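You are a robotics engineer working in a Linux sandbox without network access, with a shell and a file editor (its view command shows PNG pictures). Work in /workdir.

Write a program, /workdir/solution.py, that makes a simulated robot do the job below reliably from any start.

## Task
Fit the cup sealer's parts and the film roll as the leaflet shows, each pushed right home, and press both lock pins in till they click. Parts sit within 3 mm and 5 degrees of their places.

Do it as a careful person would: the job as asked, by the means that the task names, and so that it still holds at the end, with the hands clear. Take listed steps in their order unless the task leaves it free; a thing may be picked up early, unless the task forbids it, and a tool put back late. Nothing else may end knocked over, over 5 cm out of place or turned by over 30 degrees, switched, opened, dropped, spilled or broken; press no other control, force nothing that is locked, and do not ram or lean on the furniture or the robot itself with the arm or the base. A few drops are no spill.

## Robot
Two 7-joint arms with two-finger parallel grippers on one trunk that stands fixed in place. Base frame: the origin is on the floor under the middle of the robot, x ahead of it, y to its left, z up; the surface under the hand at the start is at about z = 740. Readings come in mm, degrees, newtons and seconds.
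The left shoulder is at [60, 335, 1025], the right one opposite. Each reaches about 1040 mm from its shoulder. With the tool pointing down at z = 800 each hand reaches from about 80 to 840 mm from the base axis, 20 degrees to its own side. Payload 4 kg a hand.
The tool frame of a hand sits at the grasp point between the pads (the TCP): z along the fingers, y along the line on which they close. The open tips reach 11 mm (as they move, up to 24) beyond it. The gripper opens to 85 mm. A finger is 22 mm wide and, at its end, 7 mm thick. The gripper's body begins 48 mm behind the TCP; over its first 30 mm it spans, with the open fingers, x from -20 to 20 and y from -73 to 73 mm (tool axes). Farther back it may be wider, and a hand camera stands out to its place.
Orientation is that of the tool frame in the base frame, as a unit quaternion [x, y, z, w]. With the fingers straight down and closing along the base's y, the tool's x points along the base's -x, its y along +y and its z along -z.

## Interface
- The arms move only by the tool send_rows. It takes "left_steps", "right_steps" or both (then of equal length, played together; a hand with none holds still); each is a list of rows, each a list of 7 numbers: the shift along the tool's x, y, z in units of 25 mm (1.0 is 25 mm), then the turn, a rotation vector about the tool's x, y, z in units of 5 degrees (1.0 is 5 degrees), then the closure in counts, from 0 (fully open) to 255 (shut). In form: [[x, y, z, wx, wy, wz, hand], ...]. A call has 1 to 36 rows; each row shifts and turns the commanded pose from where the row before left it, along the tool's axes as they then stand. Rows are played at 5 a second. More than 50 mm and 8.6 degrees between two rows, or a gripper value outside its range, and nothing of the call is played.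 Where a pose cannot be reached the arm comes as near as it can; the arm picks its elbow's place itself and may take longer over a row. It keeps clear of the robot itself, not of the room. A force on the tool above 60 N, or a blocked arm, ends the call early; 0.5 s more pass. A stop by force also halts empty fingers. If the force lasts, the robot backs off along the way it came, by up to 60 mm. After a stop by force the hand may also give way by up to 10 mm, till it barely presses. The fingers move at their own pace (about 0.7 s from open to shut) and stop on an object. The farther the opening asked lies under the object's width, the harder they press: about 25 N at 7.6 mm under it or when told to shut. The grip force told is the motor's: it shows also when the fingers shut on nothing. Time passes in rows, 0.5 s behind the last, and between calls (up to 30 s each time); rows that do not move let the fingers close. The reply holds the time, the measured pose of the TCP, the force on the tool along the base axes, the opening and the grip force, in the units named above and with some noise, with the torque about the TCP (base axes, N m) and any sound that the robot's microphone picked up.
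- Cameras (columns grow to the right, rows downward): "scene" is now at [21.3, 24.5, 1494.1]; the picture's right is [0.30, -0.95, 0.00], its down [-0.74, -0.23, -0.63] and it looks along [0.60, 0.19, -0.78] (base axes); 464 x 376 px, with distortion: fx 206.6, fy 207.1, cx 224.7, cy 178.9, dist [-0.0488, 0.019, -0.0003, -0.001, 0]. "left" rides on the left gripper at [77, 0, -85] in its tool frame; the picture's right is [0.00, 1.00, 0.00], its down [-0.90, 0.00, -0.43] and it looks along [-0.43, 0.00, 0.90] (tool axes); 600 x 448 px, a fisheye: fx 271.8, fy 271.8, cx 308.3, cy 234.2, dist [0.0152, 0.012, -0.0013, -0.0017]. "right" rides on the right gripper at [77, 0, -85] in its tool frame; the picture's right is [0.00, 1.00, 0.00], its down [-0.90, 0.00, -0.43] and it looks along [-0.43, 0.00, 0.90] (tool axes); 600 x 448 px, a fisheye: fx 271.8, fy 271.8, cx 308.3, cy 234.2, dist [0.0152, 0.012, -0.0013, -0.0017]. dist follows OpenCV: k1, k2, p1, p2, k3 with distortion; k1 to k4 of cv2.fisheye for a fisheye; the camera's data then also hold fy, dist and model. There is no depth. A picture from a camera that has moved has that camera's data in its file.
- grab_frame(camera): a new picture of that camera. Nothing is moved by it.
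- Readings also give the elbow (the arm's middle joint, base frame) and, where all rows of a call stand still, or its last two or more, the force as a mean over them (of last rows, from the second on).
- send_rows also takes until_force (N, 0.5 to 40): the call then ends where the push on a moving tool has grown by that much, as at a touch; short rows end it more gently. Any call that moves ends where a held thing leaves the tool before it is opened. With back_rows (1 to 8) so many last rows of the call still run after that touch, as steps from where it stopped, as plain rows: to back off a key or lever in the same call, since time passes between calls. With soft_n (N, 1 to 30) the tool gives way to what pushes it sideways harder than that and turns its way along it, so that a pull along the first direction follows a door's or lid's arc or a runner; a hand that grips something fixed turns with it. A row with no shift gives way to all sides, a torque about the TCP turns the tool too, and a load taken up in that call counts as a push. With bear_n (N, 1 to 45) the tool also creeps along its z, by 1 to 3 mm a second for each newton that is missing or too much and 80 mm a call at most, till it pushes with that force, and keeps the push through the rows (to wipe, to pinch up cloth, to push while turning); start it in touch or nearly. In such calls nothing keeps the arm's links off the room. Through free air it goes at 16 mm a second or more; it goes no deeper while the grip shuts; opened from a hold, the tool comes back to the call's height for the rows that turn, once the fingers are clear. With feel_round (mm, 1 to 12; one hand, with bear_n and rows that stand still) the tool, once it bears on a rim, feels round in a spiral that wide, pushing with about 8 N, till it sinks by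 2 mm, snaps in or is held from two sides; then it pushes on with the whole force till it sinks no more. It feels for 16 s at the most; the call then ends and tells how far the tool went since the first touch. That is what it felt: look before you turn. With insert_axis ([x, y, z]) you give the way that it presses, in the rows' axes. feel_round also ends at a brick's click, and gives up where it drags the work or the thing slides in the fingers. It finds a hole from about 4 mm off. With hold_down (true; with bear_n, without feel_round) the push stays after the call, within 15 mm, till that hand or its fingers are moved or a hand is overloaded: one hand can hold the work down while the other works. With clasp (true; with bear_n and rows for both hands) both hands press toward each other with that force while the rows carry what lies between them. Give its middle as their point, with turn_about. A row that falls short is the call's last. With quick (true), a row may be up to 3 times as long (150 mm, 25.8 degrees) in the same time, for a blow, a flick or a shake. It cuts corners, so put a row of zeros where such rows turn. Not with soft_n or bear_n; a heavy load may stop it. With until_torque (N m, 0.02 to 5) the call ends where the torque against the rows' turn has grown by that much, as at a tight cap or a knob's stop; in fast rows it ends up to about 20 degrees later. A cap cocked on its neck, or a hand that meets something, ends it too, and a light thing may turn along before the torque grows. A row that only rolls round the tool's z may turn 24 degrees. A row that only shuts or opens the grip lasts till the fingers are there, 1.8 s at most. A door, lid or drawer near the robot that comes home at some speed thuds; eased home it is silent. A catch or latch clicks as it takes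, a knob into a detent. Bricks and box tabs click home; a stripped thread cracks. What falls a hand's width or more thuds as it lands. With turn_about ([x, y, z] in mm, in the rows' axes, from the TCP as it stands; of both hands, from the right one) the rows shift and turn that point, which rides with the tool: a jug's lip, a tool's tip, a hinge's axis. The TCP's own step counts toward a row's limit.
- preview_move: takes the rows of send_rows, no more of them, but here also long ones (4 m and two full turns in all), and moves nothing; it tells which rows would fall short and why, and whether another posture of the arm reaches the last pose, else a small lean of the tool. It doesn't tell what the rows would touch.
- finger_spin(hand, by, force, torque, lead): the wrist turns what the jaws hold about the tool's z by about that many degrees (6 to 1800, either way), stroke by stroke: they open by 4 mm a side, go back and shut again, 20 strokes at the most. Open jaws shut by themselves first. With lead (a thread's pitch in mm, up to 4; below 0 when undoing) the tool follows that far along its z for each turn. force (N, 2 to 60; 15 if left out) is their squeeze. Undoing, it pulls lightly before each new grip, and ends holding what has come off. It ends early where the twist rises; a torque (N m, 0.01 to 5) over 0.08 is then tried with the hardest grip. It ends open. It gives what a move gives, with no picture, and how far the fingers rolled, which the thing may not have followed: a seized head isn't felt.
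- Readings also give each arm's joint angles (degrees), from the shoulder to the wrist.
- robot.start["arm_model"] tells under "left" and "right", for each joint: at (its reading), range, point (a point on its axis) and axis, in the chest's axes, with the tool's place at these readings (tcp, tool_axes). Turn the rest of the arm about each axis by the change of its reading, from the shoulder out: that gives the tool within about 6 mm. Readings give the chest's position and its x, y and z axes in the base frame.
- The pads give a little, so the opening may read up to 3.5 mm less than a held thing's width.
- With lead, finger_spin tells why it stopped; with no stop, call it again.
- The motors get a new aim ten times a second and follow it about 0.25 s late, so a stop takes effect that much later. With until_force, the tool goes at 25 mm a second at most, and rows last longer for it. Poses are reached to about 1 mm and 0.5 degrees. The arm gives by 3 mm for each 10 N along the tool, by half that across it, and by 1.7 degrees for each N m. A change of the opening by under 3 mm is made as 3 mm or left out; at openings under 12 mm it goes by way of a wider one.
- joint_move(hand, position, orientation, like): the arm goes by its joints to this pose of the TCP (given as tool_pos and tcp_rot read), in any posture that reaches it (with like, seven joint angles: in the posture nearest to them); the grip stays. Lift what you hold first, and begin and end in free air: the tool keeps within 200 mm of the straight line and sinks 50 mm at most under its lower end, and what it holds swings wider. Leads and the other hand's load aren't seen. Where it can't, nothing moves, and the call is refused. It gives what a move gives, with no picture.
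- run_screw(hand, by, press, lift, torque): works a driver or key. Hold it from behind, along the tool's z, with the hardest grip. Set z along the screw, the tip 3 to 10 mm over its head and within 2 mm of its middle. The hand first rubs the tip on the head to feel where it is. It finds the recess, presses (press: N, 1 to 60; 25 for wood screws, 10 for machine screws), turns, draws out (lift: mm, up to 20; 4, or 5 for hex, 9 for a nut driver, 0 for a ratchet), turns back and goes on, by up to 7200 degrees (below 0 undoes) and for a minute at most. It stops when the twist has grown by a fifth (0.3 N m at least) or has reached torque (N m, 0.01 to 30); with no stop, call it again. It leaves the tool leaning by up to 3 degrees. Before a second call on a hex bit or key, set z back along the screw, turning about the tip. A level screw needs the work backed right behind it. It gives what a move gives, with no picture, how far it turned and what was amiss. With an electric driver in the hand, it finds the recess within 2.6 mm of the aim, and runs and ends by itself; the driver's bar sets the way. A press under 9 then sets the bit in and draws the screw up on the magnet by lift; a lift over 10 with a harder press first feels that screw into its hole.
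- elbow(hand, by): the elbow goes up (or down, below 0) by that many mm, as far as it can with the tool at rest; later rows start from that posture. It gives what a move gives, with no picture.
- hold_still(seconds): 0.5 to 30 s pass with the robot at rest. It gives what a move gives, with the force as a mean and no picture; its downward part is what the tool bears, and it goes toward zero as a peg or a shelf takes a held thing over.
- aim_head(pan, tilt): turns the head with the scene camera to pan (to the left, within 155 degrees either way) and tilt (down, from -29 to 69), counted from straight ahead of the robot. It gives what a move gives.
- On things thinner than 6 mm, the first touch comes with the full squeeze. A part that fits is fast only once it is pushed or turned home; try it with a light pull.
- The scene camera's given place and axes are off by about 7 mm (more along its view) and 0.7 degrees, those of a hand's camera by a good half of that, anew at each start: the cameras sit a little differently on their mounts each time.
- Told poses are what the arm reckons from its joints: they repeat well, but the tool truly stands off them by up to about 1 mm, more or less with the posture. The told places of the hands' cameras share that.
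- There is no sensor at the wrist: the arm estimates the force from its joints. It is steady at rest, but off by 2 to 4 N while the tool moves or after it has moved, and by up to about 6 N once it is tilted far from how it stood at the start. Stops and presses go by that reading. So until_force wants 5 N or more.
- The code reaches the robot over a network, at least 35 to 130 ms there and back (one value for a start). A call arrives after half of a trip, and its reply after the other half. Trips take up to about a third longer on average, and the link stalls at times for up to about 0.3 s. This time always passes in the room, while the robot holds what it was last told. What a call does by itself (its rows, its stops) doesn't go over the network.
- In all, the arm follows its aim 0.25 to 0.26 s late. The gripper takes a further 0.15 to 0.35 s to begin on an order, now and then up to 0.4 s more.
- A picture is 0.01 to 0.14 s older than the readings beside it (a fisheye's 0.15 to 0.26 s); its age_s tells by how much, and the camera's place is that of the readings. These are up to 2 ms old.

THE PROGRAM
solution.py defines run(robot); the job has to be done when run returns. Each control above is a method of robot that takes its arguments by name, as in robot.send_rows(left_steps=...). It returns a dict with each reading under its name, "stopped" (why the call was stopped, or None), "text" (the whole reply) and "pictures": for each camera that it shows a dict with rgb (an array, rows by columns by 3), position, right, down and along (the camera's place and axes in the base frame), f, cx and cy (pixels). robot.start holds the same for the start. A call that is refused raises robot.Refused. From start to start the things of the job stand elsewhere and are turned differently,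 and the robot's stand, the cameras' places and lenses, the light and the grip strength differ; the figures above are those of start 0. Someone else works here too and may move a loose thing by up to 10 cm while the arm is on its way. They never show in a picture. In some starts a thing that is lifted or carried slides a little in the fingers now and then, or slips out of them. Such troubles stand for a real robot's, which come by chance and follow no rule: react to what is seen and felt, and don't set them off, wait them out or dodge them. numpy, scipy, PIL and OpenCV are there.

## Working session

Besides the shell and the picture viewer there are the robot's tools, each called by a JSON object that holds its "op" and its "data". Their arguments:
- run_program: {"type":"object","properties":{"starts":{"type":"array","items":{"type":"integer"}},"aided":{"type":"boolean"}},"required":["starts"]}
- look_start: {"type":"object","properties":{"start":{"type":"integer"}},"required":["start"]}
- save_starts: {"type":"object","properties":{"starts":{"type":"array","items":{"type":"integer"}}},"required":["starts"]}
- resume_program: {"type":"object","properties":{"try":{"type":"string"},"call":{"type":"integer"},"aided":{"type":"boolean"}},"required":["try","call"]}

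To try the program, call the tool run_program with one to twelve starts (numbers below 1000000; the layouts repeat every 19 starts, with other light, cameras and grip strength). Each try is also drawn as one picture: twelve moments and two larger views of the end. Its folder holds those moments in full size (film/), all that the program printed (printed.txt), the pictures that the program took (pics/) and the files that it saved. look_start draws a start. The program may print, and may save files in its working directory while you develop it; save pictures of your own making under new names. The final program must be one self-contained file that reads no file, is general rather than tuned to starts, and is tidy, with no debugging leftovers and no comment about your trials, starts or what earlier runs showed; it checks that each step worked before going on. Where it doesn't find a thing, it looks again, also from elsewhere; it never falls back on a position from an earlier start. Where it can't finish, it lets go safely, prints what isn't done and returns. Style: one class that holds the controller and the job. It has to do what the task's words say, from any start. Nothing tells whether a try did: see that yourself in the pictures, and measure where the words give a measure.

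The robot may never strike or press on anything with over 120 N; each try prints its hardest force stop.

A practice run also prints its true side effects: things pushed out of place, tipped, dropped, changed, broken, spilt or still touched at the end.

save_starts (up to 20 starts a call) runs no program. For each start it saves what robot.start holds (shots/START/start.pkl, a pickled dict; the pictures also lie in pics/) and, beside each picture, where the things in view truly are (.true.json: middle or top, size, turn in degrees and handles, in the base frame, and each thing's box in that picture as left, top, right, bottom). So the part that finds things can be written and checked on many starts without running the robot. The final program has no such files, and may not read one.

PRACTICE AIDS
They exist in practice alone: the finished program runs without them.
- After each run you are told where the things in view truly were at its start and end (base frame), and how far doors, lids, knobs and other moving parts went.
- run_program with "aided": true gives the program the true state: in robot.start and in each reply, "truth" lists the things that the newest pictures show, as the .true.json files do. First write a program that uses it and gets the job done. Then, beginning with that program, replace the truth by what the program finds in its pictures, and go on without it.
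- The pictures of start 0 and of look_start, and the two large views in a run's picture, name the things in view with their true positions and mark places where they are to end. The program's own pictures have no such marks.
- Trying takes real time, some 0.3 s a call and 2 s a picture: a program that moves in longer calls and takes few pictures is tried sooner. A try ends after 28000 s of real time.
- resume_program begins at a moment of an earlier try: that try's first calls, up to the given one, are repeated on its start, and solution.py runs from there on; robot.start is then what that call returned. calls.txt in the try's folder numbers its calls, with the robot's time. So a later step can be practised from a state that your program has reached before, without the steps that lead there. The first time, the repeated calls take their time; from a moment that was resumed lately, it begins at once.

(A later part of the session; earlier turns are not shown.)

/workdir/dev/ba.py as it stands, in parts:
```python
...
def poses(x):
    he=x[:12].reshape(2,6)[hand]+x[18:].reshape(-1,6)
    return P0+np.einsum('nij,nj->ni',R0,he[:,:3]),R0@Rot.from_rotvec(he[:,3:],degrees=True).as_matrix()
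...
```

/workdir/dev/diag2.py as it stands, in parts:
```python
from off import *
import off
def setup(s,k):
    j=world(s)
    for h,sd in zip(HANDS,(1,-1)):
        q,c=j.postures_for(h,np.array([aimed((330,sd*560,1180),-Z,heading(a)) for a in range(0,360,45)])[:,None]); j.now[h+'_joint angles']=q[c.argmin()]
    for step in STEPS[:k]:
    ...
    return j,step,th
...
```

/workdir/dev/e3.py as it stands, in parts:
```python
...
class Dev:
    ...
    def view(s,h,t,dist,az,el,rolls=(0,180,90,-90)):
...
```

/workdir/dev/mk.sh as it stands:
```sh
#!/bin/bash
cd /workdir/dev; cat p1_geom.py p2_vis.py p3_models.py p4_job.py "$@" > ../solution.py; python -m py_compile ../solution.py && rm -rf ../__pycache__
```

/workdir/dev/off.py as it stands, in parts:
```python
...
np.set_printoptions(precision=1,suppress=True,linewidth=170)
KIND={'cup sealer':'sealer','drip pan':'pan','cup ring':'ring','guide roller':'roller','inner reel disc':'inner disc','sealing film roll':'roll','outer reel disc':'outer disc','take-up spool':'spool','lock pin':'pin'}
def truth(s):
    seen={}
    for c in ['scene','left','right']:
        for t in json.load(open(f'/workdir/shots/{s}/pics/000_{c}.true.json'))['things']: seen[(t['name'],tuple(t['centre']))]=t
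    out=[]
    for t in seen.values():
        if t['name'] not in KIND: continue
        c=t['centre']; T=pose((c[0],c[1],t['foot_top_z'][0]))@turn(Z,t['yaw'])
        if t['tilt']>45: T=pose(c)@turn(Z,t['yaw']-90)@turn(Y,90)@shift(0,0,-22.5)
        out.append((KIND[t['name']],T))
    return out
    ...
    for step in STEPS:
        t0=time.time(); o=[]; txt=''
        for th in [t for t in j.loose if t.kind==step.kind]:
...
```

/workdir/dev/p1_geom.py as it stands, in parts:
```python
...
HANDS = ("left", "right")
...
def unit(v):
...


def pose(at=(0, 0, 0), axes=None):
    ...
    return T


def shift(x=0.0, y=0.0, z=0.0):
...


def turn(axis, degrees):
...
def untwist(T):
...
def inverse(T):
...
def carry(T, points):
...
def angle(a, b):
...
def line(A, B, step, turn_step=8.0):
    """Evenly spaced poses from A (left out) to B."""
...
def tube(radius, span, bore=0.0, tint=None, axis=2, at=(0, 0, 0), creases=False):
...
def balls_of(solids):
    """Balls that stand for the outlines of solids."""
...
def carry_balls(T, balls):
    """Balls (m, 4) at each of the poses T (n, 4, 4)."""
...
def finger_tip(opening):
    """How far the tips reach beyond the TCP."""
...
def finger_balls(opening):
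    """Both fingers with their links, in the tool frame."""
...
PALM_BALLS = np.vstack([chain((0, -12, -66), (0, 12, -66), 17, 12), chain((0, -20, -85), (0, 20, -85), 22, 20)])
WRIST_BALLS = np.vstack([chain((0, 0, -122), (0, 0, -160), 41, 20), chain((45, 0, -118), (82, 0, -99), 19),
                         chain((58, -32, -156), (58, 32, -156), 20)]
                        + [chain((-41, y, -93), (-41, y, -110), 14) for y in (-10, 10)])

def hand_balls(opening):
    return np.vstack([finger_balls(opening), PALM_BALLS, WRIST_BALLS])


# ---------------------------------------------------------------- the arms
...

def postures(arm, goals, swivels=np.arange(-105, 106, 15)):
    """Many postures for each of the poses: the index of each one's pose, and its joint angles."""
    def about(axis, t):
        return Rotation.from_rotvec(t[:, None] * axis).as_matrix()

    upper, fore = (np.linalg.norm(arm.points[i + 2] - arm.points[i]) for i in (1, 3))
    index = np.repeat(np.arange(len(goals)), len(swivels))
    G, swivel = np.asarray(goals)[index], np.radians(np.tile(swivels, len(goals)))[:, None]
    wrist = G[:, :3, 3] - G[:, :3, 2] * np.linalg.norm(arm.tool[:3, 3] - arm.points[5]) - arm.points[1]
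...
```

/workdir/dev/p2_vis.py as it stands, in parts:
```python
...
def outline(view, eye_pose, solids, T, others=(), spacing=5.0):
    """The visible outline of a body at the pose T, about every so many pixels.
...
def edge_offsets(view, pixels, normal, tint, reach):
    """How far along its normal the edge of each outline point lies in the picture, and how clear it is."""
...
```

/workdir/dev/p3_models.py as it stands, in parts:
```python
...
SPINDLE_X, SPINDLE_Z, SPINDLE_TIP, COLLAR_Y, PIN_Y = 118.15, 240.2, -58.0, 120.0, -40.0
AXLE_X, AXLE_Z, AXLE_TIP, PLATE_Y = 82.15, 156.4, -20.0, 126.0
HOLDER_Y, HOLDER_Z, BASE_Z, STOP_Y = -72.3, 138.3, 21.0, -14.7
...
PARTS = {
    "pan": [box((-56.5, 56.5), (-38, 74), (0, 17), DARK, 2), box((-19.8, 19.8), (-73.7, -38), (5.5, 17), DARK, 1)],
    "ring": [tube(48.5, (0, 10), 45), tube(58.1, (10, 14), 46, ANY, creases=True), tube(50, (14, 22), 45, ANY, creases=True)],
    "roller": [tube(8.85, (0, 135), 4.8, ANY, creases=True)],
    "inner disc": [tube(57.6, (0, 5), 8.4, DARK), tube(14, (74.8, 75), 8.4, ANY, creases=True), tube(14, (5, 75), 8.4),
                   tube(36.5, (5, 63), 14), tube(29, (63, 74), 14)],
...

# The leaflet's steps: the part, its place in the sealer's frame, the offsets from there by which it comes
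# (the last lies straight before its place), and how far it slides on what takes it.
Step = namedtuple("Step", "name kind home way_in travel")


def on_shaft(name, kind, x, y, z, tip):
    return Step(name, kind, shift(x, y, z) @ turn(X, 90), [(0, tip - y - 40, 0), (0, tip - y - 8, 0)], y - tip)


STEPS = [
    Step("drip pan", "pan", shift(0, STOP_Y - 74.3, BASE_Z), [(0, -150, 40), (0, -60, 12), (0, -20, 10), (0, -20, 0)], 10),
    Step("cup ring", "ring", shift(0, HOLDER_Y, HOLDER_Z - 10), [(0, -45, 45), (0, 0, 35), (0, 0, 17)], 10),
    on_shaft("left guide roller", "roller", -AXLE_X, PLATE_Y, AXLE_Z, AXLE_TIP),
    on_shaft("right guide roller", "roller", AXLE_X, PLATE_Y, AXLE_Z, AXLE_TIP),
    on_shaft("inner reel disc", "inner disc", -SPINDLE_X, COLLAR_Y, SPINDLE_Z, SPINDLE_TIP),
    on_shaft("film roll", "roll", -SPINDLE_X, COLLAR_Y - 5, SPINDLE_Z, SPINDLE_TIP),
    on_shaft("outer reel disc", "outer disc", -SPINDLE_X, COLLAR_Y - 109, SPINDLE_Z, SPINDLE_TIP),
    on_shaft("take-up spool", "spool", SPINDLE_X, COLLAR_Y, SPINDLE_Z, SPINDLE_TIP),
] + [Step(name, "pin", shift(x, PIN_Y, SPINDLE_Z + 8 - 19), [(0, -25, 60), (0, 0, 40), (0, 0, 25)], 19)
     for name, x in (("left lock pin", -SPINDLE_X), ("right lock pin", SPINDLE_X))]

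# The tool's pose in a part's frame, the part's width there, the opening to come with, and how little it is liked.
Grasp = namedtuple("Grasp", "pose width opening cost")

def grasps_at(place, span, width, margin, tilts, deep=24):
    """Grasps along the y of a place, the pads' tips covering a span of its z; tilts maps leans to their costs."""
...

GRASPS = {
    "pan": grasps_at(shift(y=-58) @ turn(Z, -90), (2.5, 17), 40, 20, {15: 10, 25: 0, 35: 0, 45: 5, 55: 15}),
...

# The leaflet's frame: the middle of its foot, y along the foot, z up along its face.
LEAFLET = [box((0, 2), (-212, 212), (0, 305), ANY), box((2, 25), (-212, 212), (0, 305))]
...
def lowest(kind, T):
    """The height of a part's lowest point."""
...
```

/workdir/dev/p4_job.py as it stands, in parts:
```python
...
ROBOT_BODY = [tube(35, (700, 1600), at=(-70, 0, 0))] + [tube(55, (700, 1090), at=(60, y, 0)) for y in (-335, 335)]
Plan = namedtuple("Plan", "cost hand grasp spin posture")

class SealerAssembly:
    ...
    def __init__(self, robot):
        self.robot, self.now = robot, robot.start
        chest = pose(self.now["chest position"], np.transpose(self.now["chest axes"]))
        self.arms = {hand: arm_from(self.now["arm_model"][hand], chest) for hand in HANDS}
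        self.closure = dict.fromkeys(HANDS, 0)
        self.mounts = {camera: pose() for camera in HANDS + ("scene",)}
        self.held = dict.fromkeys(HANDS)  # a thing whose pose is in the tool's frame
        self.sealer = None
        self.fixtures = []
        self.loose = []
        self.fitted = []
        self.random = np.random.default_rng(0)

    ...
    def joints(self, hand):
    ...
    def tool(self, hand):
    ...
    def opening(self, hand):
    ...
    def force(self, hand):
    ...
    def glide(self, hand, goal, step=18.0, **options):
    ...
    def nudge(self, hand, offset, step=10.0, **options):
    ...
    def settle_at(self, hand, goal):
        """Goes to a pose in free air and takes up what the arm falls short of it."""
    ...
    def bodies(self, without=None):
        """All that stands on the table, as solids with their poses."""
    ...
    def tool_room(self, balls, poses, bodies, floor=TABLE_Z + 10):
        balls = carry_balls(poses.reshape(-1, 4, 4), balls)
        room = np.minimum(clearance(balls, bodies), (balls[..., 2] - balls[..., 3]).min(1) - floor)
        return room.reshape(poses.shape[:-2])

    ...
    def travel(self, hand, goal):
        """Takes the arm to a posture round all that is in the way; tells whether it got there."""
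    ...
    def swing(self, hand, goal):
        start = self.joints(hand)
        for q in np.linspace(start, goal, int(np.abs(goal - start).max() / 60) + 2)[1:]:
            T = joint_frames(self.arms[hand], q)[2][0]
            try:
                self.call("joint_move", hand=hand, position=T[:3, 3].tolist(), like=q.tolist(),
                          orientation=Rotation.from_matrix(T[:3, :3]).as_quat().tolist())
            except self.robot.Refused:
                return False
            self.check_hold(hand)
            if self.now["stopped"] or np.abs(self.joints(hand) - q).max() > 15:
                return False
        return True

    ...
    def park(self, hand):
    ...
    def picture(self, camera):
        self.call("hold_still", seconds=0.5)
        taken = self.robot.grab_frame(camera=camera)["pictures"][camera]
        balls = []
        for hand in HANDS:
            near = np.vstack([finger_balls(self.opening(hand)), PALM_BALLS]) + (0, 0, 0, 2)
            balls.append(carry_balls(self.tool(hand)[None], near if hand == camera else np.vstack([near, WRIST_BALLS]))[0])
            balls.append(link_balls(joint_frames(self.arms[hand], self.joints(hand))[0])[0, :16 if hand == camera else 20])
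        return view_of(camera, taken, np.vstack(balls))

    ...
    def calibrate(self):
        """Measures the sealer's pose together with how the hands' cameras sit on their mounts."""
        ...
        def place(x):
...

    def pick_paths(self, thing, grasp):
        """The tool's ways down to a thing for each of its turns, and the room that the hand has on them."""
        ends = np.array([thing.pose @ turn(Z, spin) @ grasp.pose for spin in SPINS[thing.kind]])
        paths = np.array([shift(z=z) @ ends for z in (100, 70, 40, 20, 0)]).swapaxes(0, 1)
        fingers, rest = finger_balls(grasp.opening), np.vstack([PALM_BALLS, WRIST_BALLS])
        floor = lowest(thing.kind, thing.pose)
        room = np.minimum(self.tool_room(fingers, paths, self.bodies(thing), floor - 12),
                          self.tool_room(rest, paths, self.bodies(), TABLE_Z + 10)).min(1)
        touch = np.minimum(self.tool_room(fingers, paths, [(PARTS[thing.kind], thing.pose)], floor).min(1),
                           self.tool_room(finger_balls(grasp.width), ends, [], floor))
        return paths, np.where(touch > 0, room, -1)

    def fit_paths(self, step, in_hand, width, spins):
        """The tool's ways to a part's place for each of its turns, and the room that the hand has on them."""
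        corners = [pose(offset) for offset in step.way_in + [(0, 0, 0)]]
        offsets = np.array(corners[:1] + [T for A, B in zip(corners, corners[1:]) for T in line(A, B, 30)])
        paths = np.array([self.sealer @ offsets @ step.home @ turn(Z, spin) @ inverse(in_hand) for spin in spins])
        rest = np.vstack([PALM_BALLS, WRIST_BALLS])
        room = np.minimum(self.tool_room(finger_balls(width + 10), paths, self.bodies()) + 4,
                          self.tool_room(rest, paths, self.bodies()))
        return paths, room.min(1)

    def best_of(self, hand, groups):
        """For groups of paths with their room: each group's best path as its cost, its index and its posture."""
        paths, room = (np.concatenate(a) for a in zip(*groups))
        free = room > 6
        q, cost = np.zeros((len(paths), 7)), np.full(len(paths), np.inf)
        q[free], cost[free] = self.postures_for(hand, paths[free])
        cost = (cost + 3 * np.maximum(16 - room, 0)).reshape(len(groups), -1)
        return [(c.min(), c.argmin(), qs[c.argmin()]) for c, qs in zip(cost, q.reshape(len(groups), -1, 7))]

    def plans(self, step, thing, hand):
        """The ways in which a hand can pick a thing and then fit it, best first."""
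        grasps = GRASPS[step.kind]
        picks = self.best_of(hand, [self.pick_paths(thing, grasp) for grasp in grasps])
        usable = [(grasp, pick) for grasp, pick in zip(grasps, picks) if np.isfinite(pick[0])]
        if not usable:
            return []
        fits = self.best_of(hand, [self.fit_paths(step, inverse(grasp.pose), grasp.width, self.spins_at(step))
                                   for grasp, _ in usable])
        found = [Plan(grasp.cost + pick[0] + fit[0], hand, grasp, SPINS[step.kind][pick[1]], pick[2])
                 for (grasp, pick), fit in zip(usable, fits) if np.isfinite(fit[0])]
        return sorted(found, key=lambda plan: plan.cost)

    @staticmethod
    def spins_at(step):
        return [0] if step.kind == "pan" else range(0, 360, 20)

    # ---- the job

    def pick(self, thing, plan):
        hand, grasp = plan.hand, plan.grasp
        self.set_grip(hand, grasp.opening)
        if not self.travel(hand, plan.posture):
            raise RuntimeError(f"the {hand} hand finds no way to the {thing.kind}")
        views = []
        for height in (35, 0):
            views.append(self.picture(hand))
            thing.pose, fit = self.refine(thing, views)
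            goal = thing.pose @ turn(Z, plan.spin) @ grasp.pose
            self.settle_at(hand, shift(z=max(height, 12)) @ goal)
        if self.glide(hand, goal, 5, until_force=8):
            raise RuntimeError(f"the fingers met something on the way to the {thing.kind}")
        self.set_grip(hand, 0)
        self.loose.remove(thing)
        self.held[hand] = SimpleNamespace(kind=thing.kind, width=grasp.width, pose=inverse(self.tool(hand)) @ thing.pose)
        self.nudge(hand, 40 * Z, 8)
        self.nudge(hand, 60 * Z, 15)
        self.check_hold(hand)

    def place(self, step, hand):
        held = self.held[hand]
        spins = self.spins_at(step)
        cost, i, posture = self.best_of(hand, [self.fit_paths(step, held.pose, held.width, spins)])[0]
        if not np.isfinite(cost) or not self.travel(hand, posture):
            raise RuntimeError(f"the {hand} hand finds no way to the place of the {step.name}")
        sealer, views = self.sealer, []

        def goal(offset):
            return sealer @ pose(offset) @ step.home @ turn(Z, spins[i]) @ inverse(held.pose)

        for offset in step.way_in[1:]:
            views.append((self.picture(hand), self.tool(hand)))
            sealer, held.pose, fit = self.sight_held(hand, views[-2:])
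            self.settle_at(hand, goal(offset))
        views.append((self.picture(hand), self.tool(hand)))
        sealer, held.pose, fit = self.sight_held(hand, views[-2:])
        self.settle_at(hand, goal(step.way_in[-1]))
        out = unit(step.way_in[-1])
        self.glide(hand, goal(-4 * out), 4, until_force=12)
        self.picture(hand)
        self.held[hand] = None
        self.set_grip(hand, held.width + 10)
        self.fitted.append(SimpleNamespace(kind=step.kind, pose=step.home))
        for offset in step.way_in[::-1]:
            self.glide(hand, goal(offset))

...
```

View /tmp/a.png

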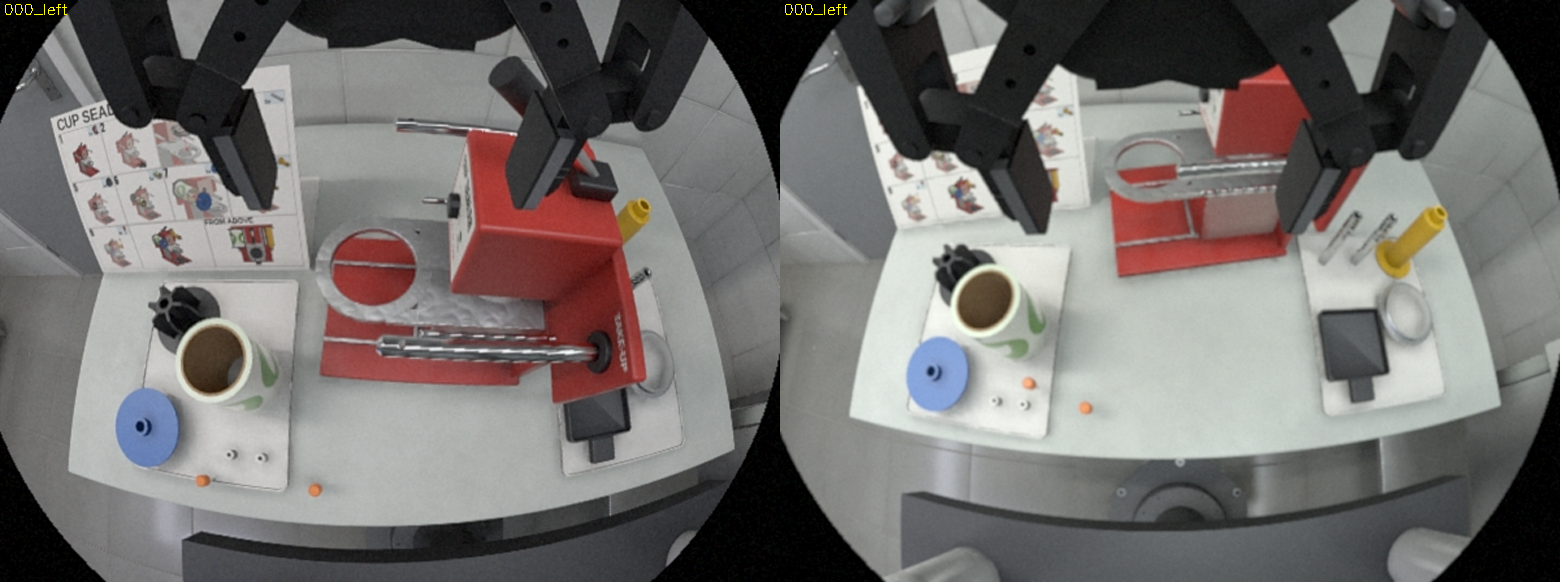

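```bash
cd /workdir/dev
python - <<'E'
s=open('p3_models.py').read()
a=s.index("# The leaflet's steps"); b=s.index("# The tool's pose in a part")
s=s[:a]+'''# The leaflet's steps: the part, its place in the sealer's frame, the offsets from there by which it comes
# (the last lies straight before its place), how far it slides on what takes it, and how far short of its
# place it may be let go, to be pushed from there.
Step = namedtuple("Step", "name kind home way_in travel shorts")


def on_shaft(name, kind, x, y, z, tip, shorts=(0,)):
    return Step(name, kind, shift(x, y, z) @ turn(X, 90), [(0, tip - y - 35, 0), (0, tip - y - 7, 0)], y - tip, shorts)


STEPS = [
    Step("drip pan", "pan", shift(0, STOP_Y - 74.3, BASE_Z), [(0, -150, 40), (0, -60, 12), (0, -25, 8), (0, -25, 0)], 10, (0,)),
    Step("cup ring", "ring", shift(0, HOLDER_Y, HOLDER_Z - 10), [(0, -45, 45), (0, 0, 35), (0, 0, 17)], 10, (0,)),
    on_shaft("left guide roller", "roller", -AXLE_X, PLATE_Y, AXLE_Z, AXLE_TIP),
    on_shaft("right guide roller", "roller", AXLE_X, PLATE_Y, AXLE_Z, AXLE_TIP),
    on_shaft("inner reel disc", "inner disc", -SPINDLE_X, COLLAR_Y, SPINDLE_Z, SPINDLE_TIP, (0, 45, 90)),
    on_shaft("film roll", "roll", -SPINDLE_X, COLLAR_Y - 5, SPINDLE_Z, SPINDLE_TIP, (0, 25)),
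    on_shaft("outer reel disc", "outer disc", -SPINDLE_X, COLLAR_Y - 109, SPINDLE_Z, SPINDLE_TIP),
    on_shaft("take-up spool", "spool", SPINDLE_X, COLLAR_Y, SPINDLE_Z, SPINDLE_TIP, (0, 40)),
] + [Step(name, "pin", shift(x, PIN_Y, SPINDLE_Z + 8 - 19), [(0, -25, 60), (0, 0, 40), (0, 0, 25)], 19, (0,))
     for name, x in (("left lock pin", -SPINDLE_X), ("right lock pin", SPINDLE_X))]

'''+s[b:]
a=s.index("GRASPS = {"); b=s.index("# The leaflet's frame")
s=s[:a]+'''def rib_pinch(tilts):
    """Grasps on the inner disc's rib, the pads clear of its hub."""
    found = grasps_at(pose(), (46, 70), 4, 16, tilts)
    corners = np.array([(x, 0, finger_tip(4)) for x in (-11, 11)])
    return [g._replace(pose=shift(16.5 - carry(g.pose, corners)[:, 0].min()) @ g.pose) for g in found]


GRASPS = {
    "pan": grasps_at(shift(y=-58) @ turn(Z, -90), (2.5, 17), 40, 20, {12: 5, 18: 0, 25: 0, 35: 0, 45: 10}),
    "ring": grasps_at(shift(y=47.5), (15, 22), 5, 18, {0: 0, 12: 10, -12: 10}),
    "roller": grasps_at(pose(), (113, 135), 17.7, 18, {20: 0, 30: 0, 40: 0, 65: 10}, 20),
    "inner disc": rib_pinch({15: 5, 30: 0, 45: 0, 60: 10}) + grasps_at(pose(), (34, 63), 75, 10, {60: 15, 75: 15}),
    "roll": grasps_at(shift(y=42.5), (100, 130), 10, 24, {t: abs(t) / 3 for t in (-35, -25, -15, 15, 25, 35)}, 37),
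    "outer disc": grasps_at(pose(), (32, 43), 26, 20, {0: 0, 15: 3, 30: 10, 45: 25}),
    "spool": grasps_at(pose(), (100, 135), 44, 22, {30: 10, 45: 0, 60: 0, 75: 10}, 30),
    "pin": grasps_at(pose(), (30, 45), 16, 20, {0: 0, 15: 0, 30: 5, 45: 15})
    + grasps_at(pose(), (29, 45), 16, 14, {60: 30, 75: 40, 90: 50}, 10),
}
SPINS = {kind: range(0, 360, {"pan": 360, "inner disc": 60}.get(kind, 20)) for kind in PARTS}


def pushes_at(place, top, opening, tilts):
    """Like grasps, but with the tips, which stay at that opening, set on the face at the top of a place's z."""
    return grasps_at(place, (top, top + 1), opening, 0, {tilt: abs(tilt) / 3 for tilt in tilts})


PUSHES = {
    "pan": pushes_at(shift(z=11) @ turn(Z, 90) @ turn(Y, -90), 73.7, 0, (-45, -55, -65)),
    "ring": pushes_at(shift(y=47.5), 22, 0, (0, 15, -15)),
    "roller": pushes_at(pose(), 135, 10.5, (15, 25, 35, 45)),
    "inner disc": pushes_at(pose(), 75, 19.5, (20, 35, 50, 65)),
    "roll": pushes_at(shift(y=43), 130, 0, (-50, -35, -20, 20, 35, 50)),
    "outer disc": pushes_at(shift(x=30), 31, 0, (0, 15, 30, 45)),
    "spool": pushes_at(pose(), 153, 19.5, (0, 15, 30, 45)),
    "pin": pushes_at(pose(), 45, 0, (0, 12, 25)),
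}

'''+s[b:]
open('p3_models.py','w').write(s)

s=open('p4_job.py').read()
a=s.index("    def pick_paths"); b=s.index("    def best_of")
s=s[:a]+'''    def pick_paths(self, thing, grasp):
        """The tool's ways down to a thing for each of its turns, and the room that the hand has on them."""
        ends = np.array([thing.pose @ turn(Z, spin) @ grasp.pose for spin in SPINS[thing.kind]])
        paths = np.array([shift(z=z) @ ends for z in (100, 70, 40, 20, 0)]).swapaxes(0, 1)
        floor = lowest(thing.kind, thing.pose)
        room = np.minimum(self.tool_room(finger_balls(grasp.opening), paths, self.bodies(thing), floor - 12),
                          self.tool_room(BODY_BALLS, paths, self.bodies())).min(1)
        return paths, np.where(self.tool_room(finger_balls(grasp.width), ends, [], floor) > 0, room, -1)

    def fit_paths(self, step, in_hand, opening, short=0):
        """The tool's ways to a part's place for each of its turns, and the room that the hand has on them."""
        corners = [pose(offset) for offset in step.way_in + [short * unit(step.way_in[-1])]]
        offsets = corners[:1] + [T for A, B in zip(corners, corners[1:]) for T in line(A, B, 30)]
        places = self.sealer @ np.array(offsets) @ step.home
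        paths = np.array([places @ turn(Z, spin) @ inverse(in_hand) for spin in self.spins_at(step)])
        room = np.full(len(paths), self.tool_room(balls_of(PARTS[step.kind]), places, self.fixtures, 0).min())
        for k in range(len(places) - 1, -1, -1):
            left = room > 5
            room[left] = np.min([room[left], self.tool_room(BODY_BALLS, paths[left, k], self.bodies()),
                                 self.tool_room(finger_balls(opening), paths[left, k], self.bodies()) + 3], 0)
        return paths, room

'''+s[b:]
a=s.index("    def plans"); b=s.index("    # ---- the job")
s=s[:a]+'''    def plans(self, step, things):
        """The ways in which a hand can pick one of the things and then fit it, best first."""
        grasps, found = GRASPS[step.kind], []
        picks = {hand: [] for hand in HANDS}
        for thing in things:
            ways = [self.pick_paths(thing, grasp) for grasp in grasps]
            for hand in HANDS:
                picks[hand] += [(i, Plan(grasps[i].cost + cost, thing, hand, grasps[i], SPINS[step.kind][k], q, 0))
                                for i, (cost, k, q) in enumerate(self.best_of(hand, ways)) if np.isfinite(cost)]
        for short in step.shorts:
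            ways = {i: self.fit_paths(step, inverse(grasps[i].pose), grasps[i].width + 7, short)
                    for i in {i for hand in HANDS for i, _ in picks[hand]}}
            for hand in (hand for hand in HANDS if picks[hand]):
                tried = sorted({i for i, _ in picks[hand]})
                costs = {i: best[0] for i, best in zip(tried, self.best_of(hand, [ways[i] for i in tried]))}
                found += [plan._replace(cost=plan.cost + costs[i] + 20 * (short > 0), short=short)
                          for i, plan in picks[hand] if np.isfinite(costs[i])]
            if found and min(plan.cost for plan in found) < 90:
                break
        return sorted(found, key=lambda plan: plan.cost)

    @staticmethod
    def spins_at(step):
        return range(0, 360, {"pan": 360, "roller": 10}.get(step.kind, 15))

'''+s[b:]
s=s.replace('"cost hand grasp spin posture"','"cost thing hand grasp spin posture short"')
s=s.replace("free = room > 6","free = room > 5")
s=s.replace('''        balls = carry_balls(poses.reshape(-1, 4, 4), balls)
''','''        if not len(poses):
            return np.zeros(poses.shape[:-2])
        balls = carry_balls(poses.reshape(-1, 4, 4), balls)
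''')
open('p4_job.py','w').write(s)
s=open('p1_geom.py').read()
s=s.replace('''

def hand_balls(opening):
    return np.vstack([finger_balls(opening), PALM_BALLS, WRIST_BALLS])''','''BODY_BALLS = np.vstack([PALM_BALLS, WRIST_BALLS])


def hand_balls(opening):
    return np.vstack([finger_balls(opening), BODY_BALLS])''')
s=s.replace("swivels=np.arange(-105, 106, 15)","swivels=np.arange(-100, 101, 20)")
open('p1_geom.py','w').write(s)
s=open('off.py').read()
a=s.index("        t0=time.time(); o=[]")
s=s[:a]+'''        t0=time.time(); ths=[t for t in j.loose if t.kind==step.kind]; o=j.plans(step,ths)
        if not o: print('  ',step.name,'NONE'); th=(ths or [None])[0]
        else:
            p=o[0]; th=p.thing; g=p.grasp.pose
            print(f'   {step.name:20s} {p.hand:5s} cost {p.cost:3.0f} tilt {angle(g[:3,2],-Z):2.0f} w {p.grasp.width:2.0f} cam {"up" if g[2,0]>0.01 else "dn"} short {p.short:2d} n={sum(a.hand=="left" for a in o)},{sum(a.hand=="right" for a in o)} {time.time()-t0:.1f}s')
        j.loose=[t for t in j.loose if t is not th]; j.fitted.append(SimpleNamespace(kind=step.kind,pose=step.home))
'''
open('off.py','w').write(s)
E
export OMP_NUM_THREADS=1 OPENBLAS_NUM_THREADS=1; (python off.py 1 0 9 6 8 > /tmp/o1.txt 2>&1 & python off.py 11 5 12 16 14 > /tmp/o2.txt 2>&1; wait); cat /tmp/o1.txt /tmp/o2.txt
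```

```text
layout 1 [477.  -2.] -94.0
   drip pan             left  cost 104 tilt 18 w 40 cam up short  0 n=4,0 0.3s
   cup ring             right cost  75 tilt  0 w  5 cam dn short  0 n=4,6 1.7s
   left guide roller    right cost  82 tilt 20 w 18 cam up short  0 n=4,12 2.3s
   right guide roller   left  cost  98 tilt 30 w 18 cam dn short  0 n=5,2 1.3s
   inner reel disc      left  cost  70 tilt 45 w  4 cam up short  0 n=7,0 1.0s
   film roll            left  cost 123 tilt 35 w 10 cam up short 25 n=4,12 3.4s
   outer reel disc      left  cost  89 tilt 30 w 26 cam up short  0 n=6,6 1.8s
   take-up spool        right cost  58 tilt 45 w 44 cam up short  0 n=6,6 1.6s
   left lock pin        left  cost  64 tilt 15 w 16 cam up short  0 n=13,15 2.7s
   right lock pin       left  cost 120 tilt 75 w 16 cam dn short  0 n=2,4 0.6s
layout 0 [523. 112.] 176.0
   drip pan             left  cost  88 tilt 18 w 40 cam up short  0 n=7,0 0.4s
   cup ring             left  cost  79 tilt  0 w  5 cam dn short  0 n=6,1 1.5s
   left guide roller    left  cost  80 tilt 30 w 18 cam dn short  0 n=10,0 1.9s
   right guide roller   left  cost  81 tilt 40 w 18 cam dn short  0 n=3,0 1.3s
   inner reel disc      left  cost  57 tilt 30 w  4 cam dn short  0 n=6,0 0.8s
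   film roll            left  cost 101 tilt 25 w 10 cam up short 25 n=12,0 3.5s
   outer reel disc      left  cost  69 tilt 15 w 26 cam dn short  0 n=6,0 1.6s
   take-up spool        left  cost  52 tilt 45 w 44 cam dn short  0 n=8,0 1.8s
   left lock pin        left  cost  74 tilt 15 w 16 cam up short  0 n=17,0 2.5s
   right lock pin       left  cost  50 tilt 30 w 16 cam dn short  0 n=9,9 2.3s
layout 9 [547. 100.] -10.0
   drip pan NONE
   cup ring             right cost  74 tilt  0 w  5 cam dn short  0 n=6,6 2.0s
   left guide roller    right cost  83 tilt 20 w 18 cam up short  0 n=12,12 2.7s
   right guide roller   right cost  69 tilt 20 w 18 cam dn short  0 n=0,5 1.7s
   inner reel disc      left  cost  66 tilt 45 w  4 cam up short  0 n=9,0 1.2s
   film roll            right cost 119 tilt 35 w 10 cam dn short 25 n=3,8 3.1s
   outer reel disc      left  cost  96 tilt 30 w 26 cam dn short  0 n=5,4 1.6s
   take-up spool        right cost  53 tilt 45 w 44 cam dn short  0 n=2,6 1.9s
   left lock pin        left  cost  67 tilt 15 w 16 cam dn short  0 n=19,19 2.7s
   right lock pin       right cost  68 tilt 30 w 16 cam up short  0 n=8,8 1.9s
layout 6 [682. 108.] -89.0
   drip pan             right cost  92 tilt 18 w 40 cam up short  0 n=6,6 0.6s
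   cup ring             right cost  78 tilt  0 w  5 cam dn short  0 n=4,6 1.4s
   left guide roller    right cost  86 tilt 30 w 18 cam up short  0 n=4,12 2.0s
   right guide roller   right cost  89 tilt 20 w 18 cam up short  0 n=6,8 1.6s
   inner reel disc      left  cost  64 tilt 45 w  4 cam up short  0 n=8,0 1.2s
   film roll            left  cost 116 tilt 35 w 10 cam up short 25 n=8,4 2.7s
   outer reel disc      left  cost  84 tilt 30 w 26 cam up short  0 n=6,2 1.7s
   take-up spool        right cost  56 tilt 45 w 44 cam up short  0 n=6,8 1.9s
   left lock pin        left  cost  61 tilt 15 w 16 cam up short  0 n=22,9 2.9s
   right lock pin       left  cost  53 tilt 15 w 16 cam up short  0 n=9,7 2.5s
layout 8 [474.  -4.] -91.0
   drip pan NONE
   cup ring             right cost  74 tilt  0 w  5 cam dn short  0 n=4,6 1.1s
   left guide roller    right cost  83 tilt 20 w 18 cam up short  0 n=4,12 1.6s
   right guide roller   left  cost 100 tilt 30 w 18 cam dn short  0 n=6,2 1.1s
   inner reel disc      left  cost  69 tilt 45 w  4 cam up short  0 n=8,0 0.9s
   film roll            right cost 126 tilt 35 w 10 cam up short 25 n=4,12 3.4s
   outer reel disc      left  cost  86 tilt 30 w 26 cam up short  0 n=6,4 1.6s
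   take-up spool        right cost  60 tilt 45 w 44 cam up short  0 n=8,6 1.8s
   left lock pin        left  cost  70 tilt 15 w 16 cam dn short  0 n=19,21 3.1s
   right lock pin       right cost  53 tilt 15 w 16 cam dn short  0 n=10,10 3.1s
layout 11 [475. 101.] 1.0
   drip pan             right cost 100 tilt 18 w 40 cam up short  0 n=0,2 0.4s
   cup ring             right cost  70 tilt  0 w  5 cam dn short  0 n=6,6 1.9s
   left guide roller    right cost  79 tilt 20 w 18 cam up short  0 n=4,12 2.5s
   right guide roller   right cost  74 tilt 30 w 18 cam dn short  0 n=0,3 1.5s
   inner reel disc      left  cost  82 tilt 60 w 75 cam up short  0 n=6,0 1.1s
   film roll            right cost 119 tilt 35 w 10 cam dn short 25 n=0,4 3.3s
   outer reel disc      right cost 110 tilt 45 w 26 cam dn short  0 n=2,2 1.6s
   take-up spool        right cost  54 tilt 45 w 44 cam dn short  0 n=1,8 1.6s
   left lock pin        left  cost  64 tilt  0 w 16 cam dn short  0 n=18,15 2.1s
   right lock pin       left  cost  61 tilt 30 w 16 cam up short  0 n=7,8 1.6s
layout 5 [478.  54.] -88.0
   drip pan             left  cost 105 tilt 18 w 40 cam up short  0 n=4,0 0.3s
   cup ring             right cost  74 tilt  0 w  5 cam dn short  0 n=6,6 1.6s
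   left guide roller    right cost  83 tilt 20 w 18 cam up short  0 n=0,12 2.0s
   right guide roller   left  cost  92 tilt 30 w 18 cam dn short  0 n=6,3 1.3s
   inner reel disc      left  cost  72 tilt 45 w  4 cam up short  0 n=7,0 1.1s
   film roll            left  cost 127 tilt 35 w 10 cam up short 25 n=2,12 3.0s
   outer reel disc      left  cost  91 tilt 30 w 26 cam up short  0 n=6,4 1.5s
   take-up spool        right cost  60 tilt 60 w 44 cam up short  0 n=8,8 2.1s
   left lock pin        left  cost  65 tilt 15 w 16 cam up short  0 n=18,20 3.4s
   right lock pin       right cost  55 tilt 15 w 16 cam dn short  0 n=8,10 2.8s
layout 12 [468.  69.] -90.0
   drip pan             left  cost 110 tilt 18 w 40 cam up short  0 n=4,0 0.3s
   cup ring             right cost  76 tilt  0 w  5 cam dn short  0 n=6,6 1.6s
   left guide roller    right cost  83 tilt 20 w 18 cam up short  0 n=0,12 2.1s
   right guide roller   left  cost  90 tilt 30 w 18 cam dn short  0 n=5,2 1.4s
   inner reel disc      left  cost  78 tilt 45 w  4 cam up short  0 n=5,0 1.0s
   film roll            right cost 128 tilt 35 w 10 cam up short 25 n=4,12 3.1s
   outer reel disc      left  cost  97 tilt 30 w 26 cam up short  0 n=4,4 1.6s
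   take-up spool        right cost  58 tilt 60 w 44 cam up short  0 n=8,7 1.9s
   left lock pin        left  cost  63 tilt 15 w 16 cam dn short  0 n=21,19 3.0s
   right lock pin       right cost  53 tilt 15 w 16 cam dn short  0 n=10,10 2.7s
layout 16 [562.  61.] -92.0
   drip pan             right cost 101 tilt 18 w 40 cam up short  0 n=6,2 0.5s
   cup ring             right cost  87 tilt  0 w  5 cam dn short  0 n=4,6 1.7s
   left guide roller    right cost  92 tilt 20 w 18 cam up short  0 n=0,12 1.8s
   right guide roller   left  cost  90 tilt 30 w 18 cam up short  0 n=4,6 1.4s
   inner reel disc      left  cost  75 tilt 45 w  4 cam up short  0 n=7,0 1.2s
   film roll            left  cost 119 tilt 35 w 10 cam up short 25 n=8,8 3.0s
   outer reel disc      left  cost  94 tilt 30 w 26 cam up short  0 n=4,4 1.7s
   take-up spool        right cost  71 tilt 45 w 44 cam up short  0 n=3,8 1.4s
   left lock pin        left  cost  63 tilt 15 w 16 cam up short  0 n=20,16 3.0s
   right lock pin       left  cost  53 tilt 15 w 16 cam dn short  0 n=10,10 2.9s
layout 14 [484.  99.] -88.0
   drip pan             left  cost 115 tilt 18 w 40 cam up short  0 n=3,0 0.4s
   cup ring             right cost  78 tilt  0 w  5 cam dn short  0 n=6,6 2.2s
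   left guide roller    right cost  86 tilt 20 w 18 cam up short  0 n=0,12 2.2s
   right guide roller   left  cost  89 tilt 30 w 18 cam dn short  0 n=5,3 1.3s
   inner reel disc      left  cost  81 tilt 60 w  4 cam up short  0 n=3,0 0.9s
   film roll            right cost 131 tilt 35 w 10 cam up short 25 n=2,8 3.2s
   outer reel disc      left  cost  99 tilt 30 w 26 cam up short  0 n=4,2 1.6s
   take-up spool        right cost  57 tilt 45 w 44 cam up short  0 n=8,8 1.8s
   left lock pin        left  cost  69 tilt 15 w 16 cam up short  0 n=16,16 3.0s
   right lock pin       left  cost  52 tilt 30 w 16 cam dn short  0 n=8,8 2.3s
```

```bash
cd /workdir/dev; python - <<'E'
s=open('p4_job.py').read()
a=s.index("    def place(self")
s=s[:a]+'''    def place(self, step, plan):
        hand, held = plan.hand, self.held[plan.hand]
        cost, i, posture = self.best_of(hand, [self.fit_paths(step, held.pose, held.width + 7, plan.short)])[0]
        if not np.isfinite(cost) or not self.travel(hand, posture):
            raise RuntimeError(f"the {hand} hand finds no way to the place of the {step.name}")
        sealer, views = self.sealer, []

        def goal(offset):
            return sealer @ pose(offset) @ step.home @ turn(Z, self.spins_at(step)[i]) @ inverse(held.pose)

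        for offset in step.way_in[1:]:
            views.append((self.picture(hand), self.tool(hand)))
            sealer, held.pose, fit = self.sight_held(hand, views[-2:])
            self.settle_at(hand, goal(offset))
        views.append((self.picture(hand), self.tool(hand)))
        sealer, held.pose, fit = self.sight_held(hand, views[-2:])
        self.settle_at(hand, goal(step.way_in[-1]))
        out = unit(step.way_in[-1])
        self.slide_in(hand, step, goal, out, plan.short)
        self.picture(hand)
        self.held[hand] = None
        self.set_grip(hand, held.width + 9)
        self.fitted.append(SimpleNamespace(kind=step.kind, pose=pose(plan.short * out) @ step.home))
        for offset in step.way_in[::-1]:
            self.glide(hand, goal(offset))
        self.picture(hand)

    def slide_in(self, hand, step, goal, out, short):
        self.glide(hand, goal((short or -6) * out), 4, until_force=12)

    def push(self, step):
        part, options = self.fitted[-1], []
        pushes = PUSHES[step.kind]
        self.fitted.pop()
        ways = [self.fit_paths(step, inverse(p.pose), p.opening) for p in pushes]
        self.fitted.append(part)
        for hand in HANDS:
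            options += [(cost + p.cost, hand, p, i, q) for p, (cost, i, q) in zip(pushes, self.best_of(hand, ways))]
        cost, hand, push, i, q = min(options, key=lambda option: option[0])
        self.park(HANDS[hand == "left"])
        self.set_grip(hand, push.opening)
        self.travel(hand, q)
        out = unit(step.way_in[-1])
        def goal(offset):
            return self.sealer @ pose(offset) @ step.home @ turn(Z, self.spins_at(step)[i]) @ push.pose
        self.settle_at(hand, goal(out * 35))
        self.slide_in(hand, step, goal, out, 0)
        part.pose = step.home
        self.glide(hand, goal(out * 70))
        self.picture(hand)

    def do(self, step):
        plan = self.plans(step, [thing for thing in self.loose if thing.kind == step.kind])[0]
        self.park(HANDS[plan.hand == "left"])
        self.pick(plan.thing, plan)
        self.place(step, plan)
        if plan.short:
            self.push(step)
'''
open('p4_job.py','w').write(s)
E
cat > d_common.py <<'E'


import time, pickle, os, traceback
np.set_printoptions(precision=2, suppress=True, linewidth=200)
KIND={'cup sealer':'sealer','drip pan':'pan','cup ring':'ring','guide roller':'roller','inner reel disc':'inner disc','sealing film roll':'roll','outer reel disc':'outer disc','take-up spool':'spool','lock pin':'pin'}
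def true_things(now):
    tr=now.get('truth') or []; tr=tr['things'] if isinstance(tr,dict) else tr; out=[]
    for t in tr:
        if t['name'] not in KIND: continue
        c=t['centre']; T=pose((c[0],c[1],t['foot_top_z'][0]))@turn(Z,t['yaw'])
        if t['tilt']>45: T=pose(c)@turn(Z,t['yaw']-90)@turn(Y,90)@shift(0,0,-22.5)
        out.append(SimpleNamespace(kind=KIND[t['name']],pose=T))
    return out
class Counting:
    def __init__(s,robot,n=0): s.r=robot; s.n=n; s.start=robot.start; s.Refused=robot.Refused; s.t=0
    def __getattr__(s,name):
        f=getattr(s.r,name)
        def g(**k):
            s.n+=1; t=time.time()
            try: return f(**k)
            except s.Refused as e: print('   REFUSED',name,e); raise
            finally: s.t+=time.time()-t
        return g
_fit=fit_outlines; DBG={'n':0,'on':True}
def fit_outlines(sights,sigma,reaches=(10,6,3,2),start=None):
    f=_fit(sights,sigma,reaches,start)
    if DBG['on'] and len(sights):
        ims={}
        for s in sights:
            k=id(s.view.rgb)
            if k not in ims: ims[k]=cv2.resize((255*np.clip(s.view.rgb/255,0,1)**0.7).astype('u1')[:,:,::-1],None,fx=2,fy=2,interpolation=cv2.INTER_CUBIC)
            e,T=s.place(f.x); P,px,n,t,_=outline(s.view,e,s.solids,T,s.others); o,c=edge_offsets(s.view,px,n,t,2)
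            for p,oo,cc in zip(px,o,c): cv2.circle(ims[k],tuple(np.round((p+.5)*2-.5).astype(int).tolist()),1,(0,255,0) if cc>.3 and abs(oo)<1 else (255,0,255) if cc>.3 else (255,160,0),-1)
        for i,im in enumerate(list(ims.values())[-8 if len(ims)>3 else -1:]): cv2.imwrite(f'fit_{DBG["r"].n:03d}_{i}.jpg',im)
    return f
class Dev(SealerAssembly):
    def __init__(s,robot,state=None):
        if state:
            s.__dict__.update(pickle.load(open(state,'rb'))); s.robot=Counting(robot,s.robot); s.now=robot.start
        else: super().__init__(Counting(robot))
        DBG['r']=s.robot; s.t0=time.time()
    def log(s,*a): print(f'[{s.robot.n} {s.now["clock"]:.0f}s]',*a)
    def save(s,name):
        d={k:v for k,v in s.__dict__.items() if k!='now'}; d['robot']=s.robot.n; pickle.dump(d,open(f'state_{name}.pkl','wb')); s.log('SAVED',name,f'real {time.time()-s.t0:.0f}s robot {s.robot.t:.0f}s')
    def call(s,control,**k):
        r=super().call(control,**k)
        if r or 'until_force' in k or 'bear_n' in k or 'sound' in s.now:
            h=k.get('hand') or ('left' if 'left_steps' in k else 'right')
            s.log('  ',control,{a:b for a,b in k.items() if 'steps' not in a and a not in('like','position','orientation')},'stop:',r,'F',s.force(h),{a:b for a,b in s.now.items() if not a.startswith(('left','right','chest','head')) and a not in('text','pictures','clock','stopped','truth')})
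        return r
    def set_grip(s,h,o):
        super().set_grip(h,o); s.log('  grip',h,f'{o:.1f} ->',s.opening(h),s.now[h+'_grasp_force'])
    def refine(s,thing,views,*a,**k):
        T,f=super().refine(thing,views,*a,**k); s.log('  refine',thing.kind,'d',f.x,'at',T[:3,3],'share',f.shares,f.counts); return T,f
    def sight_held(s,h,views):
        r=super().sight_held(h,views); f=r[2]; s.log('  sight S',f.x[:6],'held',f.x[6:],'sd',np.sqrt(np.diag(f.spread))[6:],f.shares,f.counts); return r
    def fit_mounts(s,views):
        f=super().fit_mounts(views); s.log('mounts',f.x.reshape(3,6),np.sqrt(np.diag(f.spread)).reshape(3,6),f.shares,f.counts,untwist(s.sealer),sep='\n') if 0 else print('mounts\n',f.x.reshape(3,6),'\nsd\n',np.sqrt(np.diag(f.spread)).reshape(3,6),'\n',f.shares,f.counts,untwist(s.sealer)); return f
    def plans(s,step,things):
        t=time.time(); o=super().plans(step,things)
        if o: p=o[0]; g=p.grasp.pose; s.log(f'PLAN {step.name} {p.hand} cost {p.cost:.0f} tilt {angle(g[:3,2],-Z):.0f} w {p.grasp.width} cam {"up" if g[2,0]>0.01 else "dn"} short {p.short} n={len(o)} {time.time()-t:.1f}s')
        return o
    def route(s,h,goal,*a):
        t=time.time(); w=super().route(h,goal,*a); s.log('  route',h,None if w is None else len(w),f'{np.abs(goal-s.joints(h)).max():.0f}deg {time.time()-t:.1f}s'); return w
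    def from_truth(s):
        th=true_things(s.now); s.sealer=[t.pose for t in th if t.kind=='sealer'][0]; s.loose=[t for t in th if t.kind!='sealer']
        r=min([t.pose for t in th if t.kind=='roller'],key=lambda T:T[1,3]); s.fixtures=[(LEAFLET,pose((r[0,3]+89,r[1,3]+672,740))@turn(Y,27))]+[([tube(6,(0,32))],t.pose) for t in th if t.kind=='roller' and 0]
        print([t.kind for t in th])
E
cat > d1.py <<'E'
class D1(Dev):
    def slide_in(s,h,step,goal,out,short):
        s.call('hold_still',seconds=0.5); f0=s.force(h); R=s.sealer[:3,:3]
        def rep(): s.call('hold_still',seconds=0.5); s.log('   at',(s.tool(h)[:3,3]-goal((0,0,0))[:3,3])@R,'dF',(s.force(h)-f0)@R,'open',s.opening(h))
        for d in (step.travel-10,short+10,short or -6):
            if d<short and short or d>step.travel: continue
            st=s.glide(h,goal(d*out),4,until_force=12); rep()
            if st: break
        print(s.now['text'][:100] if 0 else '')
    def pick(s,thing,plan):
        super().pick(thing,plan); s.call('hold_still',seconds=0.5); s.log('  lifted F',s.force(plan.hand),s.opening(plan.hand))
def run(robot):
    d=D1(robot); d.from_truth()
    for h in HANDS: d.nudge(h,Z*max(0,1200-d.tool(h)[2,3]),20)
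    print(d.now['text'])
    for h in HANDS: d.park(h)
    d.calibrate()
    for k,step in enumerate(STEPS):
        d.save(k)
        try: d.do(step)
        except Exception: traceback.print_exc(); print(traceback.format_exc()); break
E
./mk.sh d_common.py d1.py
```

```text
(no output)
```

{"op": "run_program", "data": {"starts": [5], "aided": true}}

```text
start 5: the program crashed; ended at 111 s after 52 calls; force stops 0; side effects: none; picture: runs/006_start5/film.png
truly, at the start (base frame, mm): cup sealer middle [478.0, 54.0, 938.0], turned -88.0 degrees; drip pan middle [348.0, -193.0, 755.0], turned -90.0 degrees; cup ring middle [411.0, -313.0, 757.0], turned -90.0 degrees; guide roller middle [516.0, -170.0, 813.0], turned -90.0 degrees; guide roller middle [516.0, -235.0, 813.0], turned -90.0 degrees; inner reel disc middle [501.0, 430.0, 783.0], turned -90.0 degrees; sealing film roll middle [416.0, 310.0, 811.0], turned -90.0 degrees; outer reel disc middle [331.0, 430.0, 767.0], turned -90.0 degrees; take-up spool middle [618.0, -253.0, 816.0], turned -26.0 degrees; lock pin middle [351.0, 236.0, 762.0], turned 118.0 degrees; lock pin middle [254.0, 220.0, 762.0], turned 154.0 degrees
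truly, at the end (base frame, mm): cup sealer middle [478.0, 54.0, 938.0], turned -88.0 degrees; drip pan middle [348.0, -193.0, 755.0], turned -90.0 degrees; cup ring middle [411.0, -313.0, 757.0], turned -90.0 degrees; guide roller middle [516.0, -170.0, 813.0], turned -90.0 degrees; guide roller middle [516.0, -235.0, 813.0], turned -90.0 degrees; inner reel disc middle [501.0, 430.0, 783.0], turned -90.0 degrees; sealing film roll middle [416.0, 310.0, 811.0], turned -90.0 degrees; outer reel disc middle [331.0, 430.0, 767.0], turned -90.0 degrees; take-up spool middle [618.0, -253.0, 816.0], turned -26.0 degrees; lock pin middle [351.0, 236.0, 762.0], turned 118.0 degrees; lock pin middle [254.0, 220.0, 762.0], turned 154.0 degrees
1.8, 0.3, -2.3]
left_torque: [-0.19, -0.21, -0.11]
left_opening: 85.3
left_grasp_force: 0.1
left_joint angles: [29.4, 5.3, -4.1, 72.6, 0.3, 102.1, 146.5]
left_elbow: [96.0, 315.9, 1444.0]
right_tool_pos: [347.5, -143.8, 1199.7]
right_tcp_rot: [0.0, 1.0, 0.0, 0.0]
right_contact_force: [-0.4, -0.1, 0.2]
right_torque: [-0.01, -0.03, 0.04]
right_opening: 85.3
right_grasp_force: 0.0
right_joint angles: [32.7, 4.8, 0.0, 73.3, 0.0, 102.0, 147.3]
right_elbow: [92.1, -316.0, 1443.9]
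right joints allow a turn about the tool's z of: [320.0, -30.0]
chest position: [-0.1, 0.1, 1024.6]
chest axes: [[1.0, 0.0, 0.0], [0.0, 1.0, 0.0], [0.0, 0.0, 1.0]]
head pan, tilt: [9.6, 51.4]
[2 2s]   route left 1 70deg 0.0s
[4 7s]   route right 1 73deg 0.0s
[7 12s]   grip left 85.4 -> 85.3 0.0
[7 12s]   route left 1 100deg 0.0s
[11 19s]   route left None 61deg 0.3s
[11 19s]   route left 1 57deg 0.0s
[14 24s]   route left 1 242deg 0.1s
[21 41s]   route left 1 241deg 0.0s
[28 58s]   route left 1 108deg 0.0s
[31 65s]   grip right 85.4 -> 85.3 0.0
[31 65s]   route right 1 94deg 0.1s
[35 72s]   route right None 72deg 0.3s
[35 72s]   route right 1 60deg 0.0s
[38 77s]   route right None 242deg 0.2s
[38 77s]   route right 1 201deg 0.1s
[44 91s]   route right 1 183deg 0.0s
[50 105s]   route right 1 110deg 0.0s
mounts
 [[ 0.9  -0.67  1.2   0.    0.03 -0.15]
 [ 0.89  2.76 -1.41 -0.24  0.48  0.06]
 [ 0.44 -0.6  -0.66  0.02 -0.15  0.02]] 
sd
 [[0.07 0.09 0.07 0.02 0.02 0.05]
 [0.11 0.12 0.11 0.02 0.03 0.04]
 [0.11 0.12 0.12 0.02 0.03 0.04]] 
 [0.83 0.79 0.83 0.87 0.83 0.84 0.77 0.78 0.65 0.65 0.68 0.71 0.38 0.39 0.39 0.44] [515 500 595 636 511 538 528 558  45  45  47  49  27  28  28  32] [477.36  53.08 741.2    0.03   0.02 -88.15]
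Traceback (most recent call last):
  File "solution.py", line 1158, in run
    d.save(k)
    ~~~~~~^^^
  File "solution.py", line 1115, in save
    d={k:v for k,v in s.__dict__.items() if k!='now'}; d['robot']=s.robot.n; pickle.dump(d,open(f'state_{name}.pkl','wb')); s.log('SAVED',name,f'real {time.time()-s.t0:.0f}s robot {s.robot.t:.0f}s')
                                                                             ~~~~~~~~~~~^^^^^^^^^^^^^^^^^^^^^^^^^^^^^^^^^^
_pickle.PicklingError: Can't pickle <class '<run_path>.Arm'>: import of module '<run_path>' failed
```

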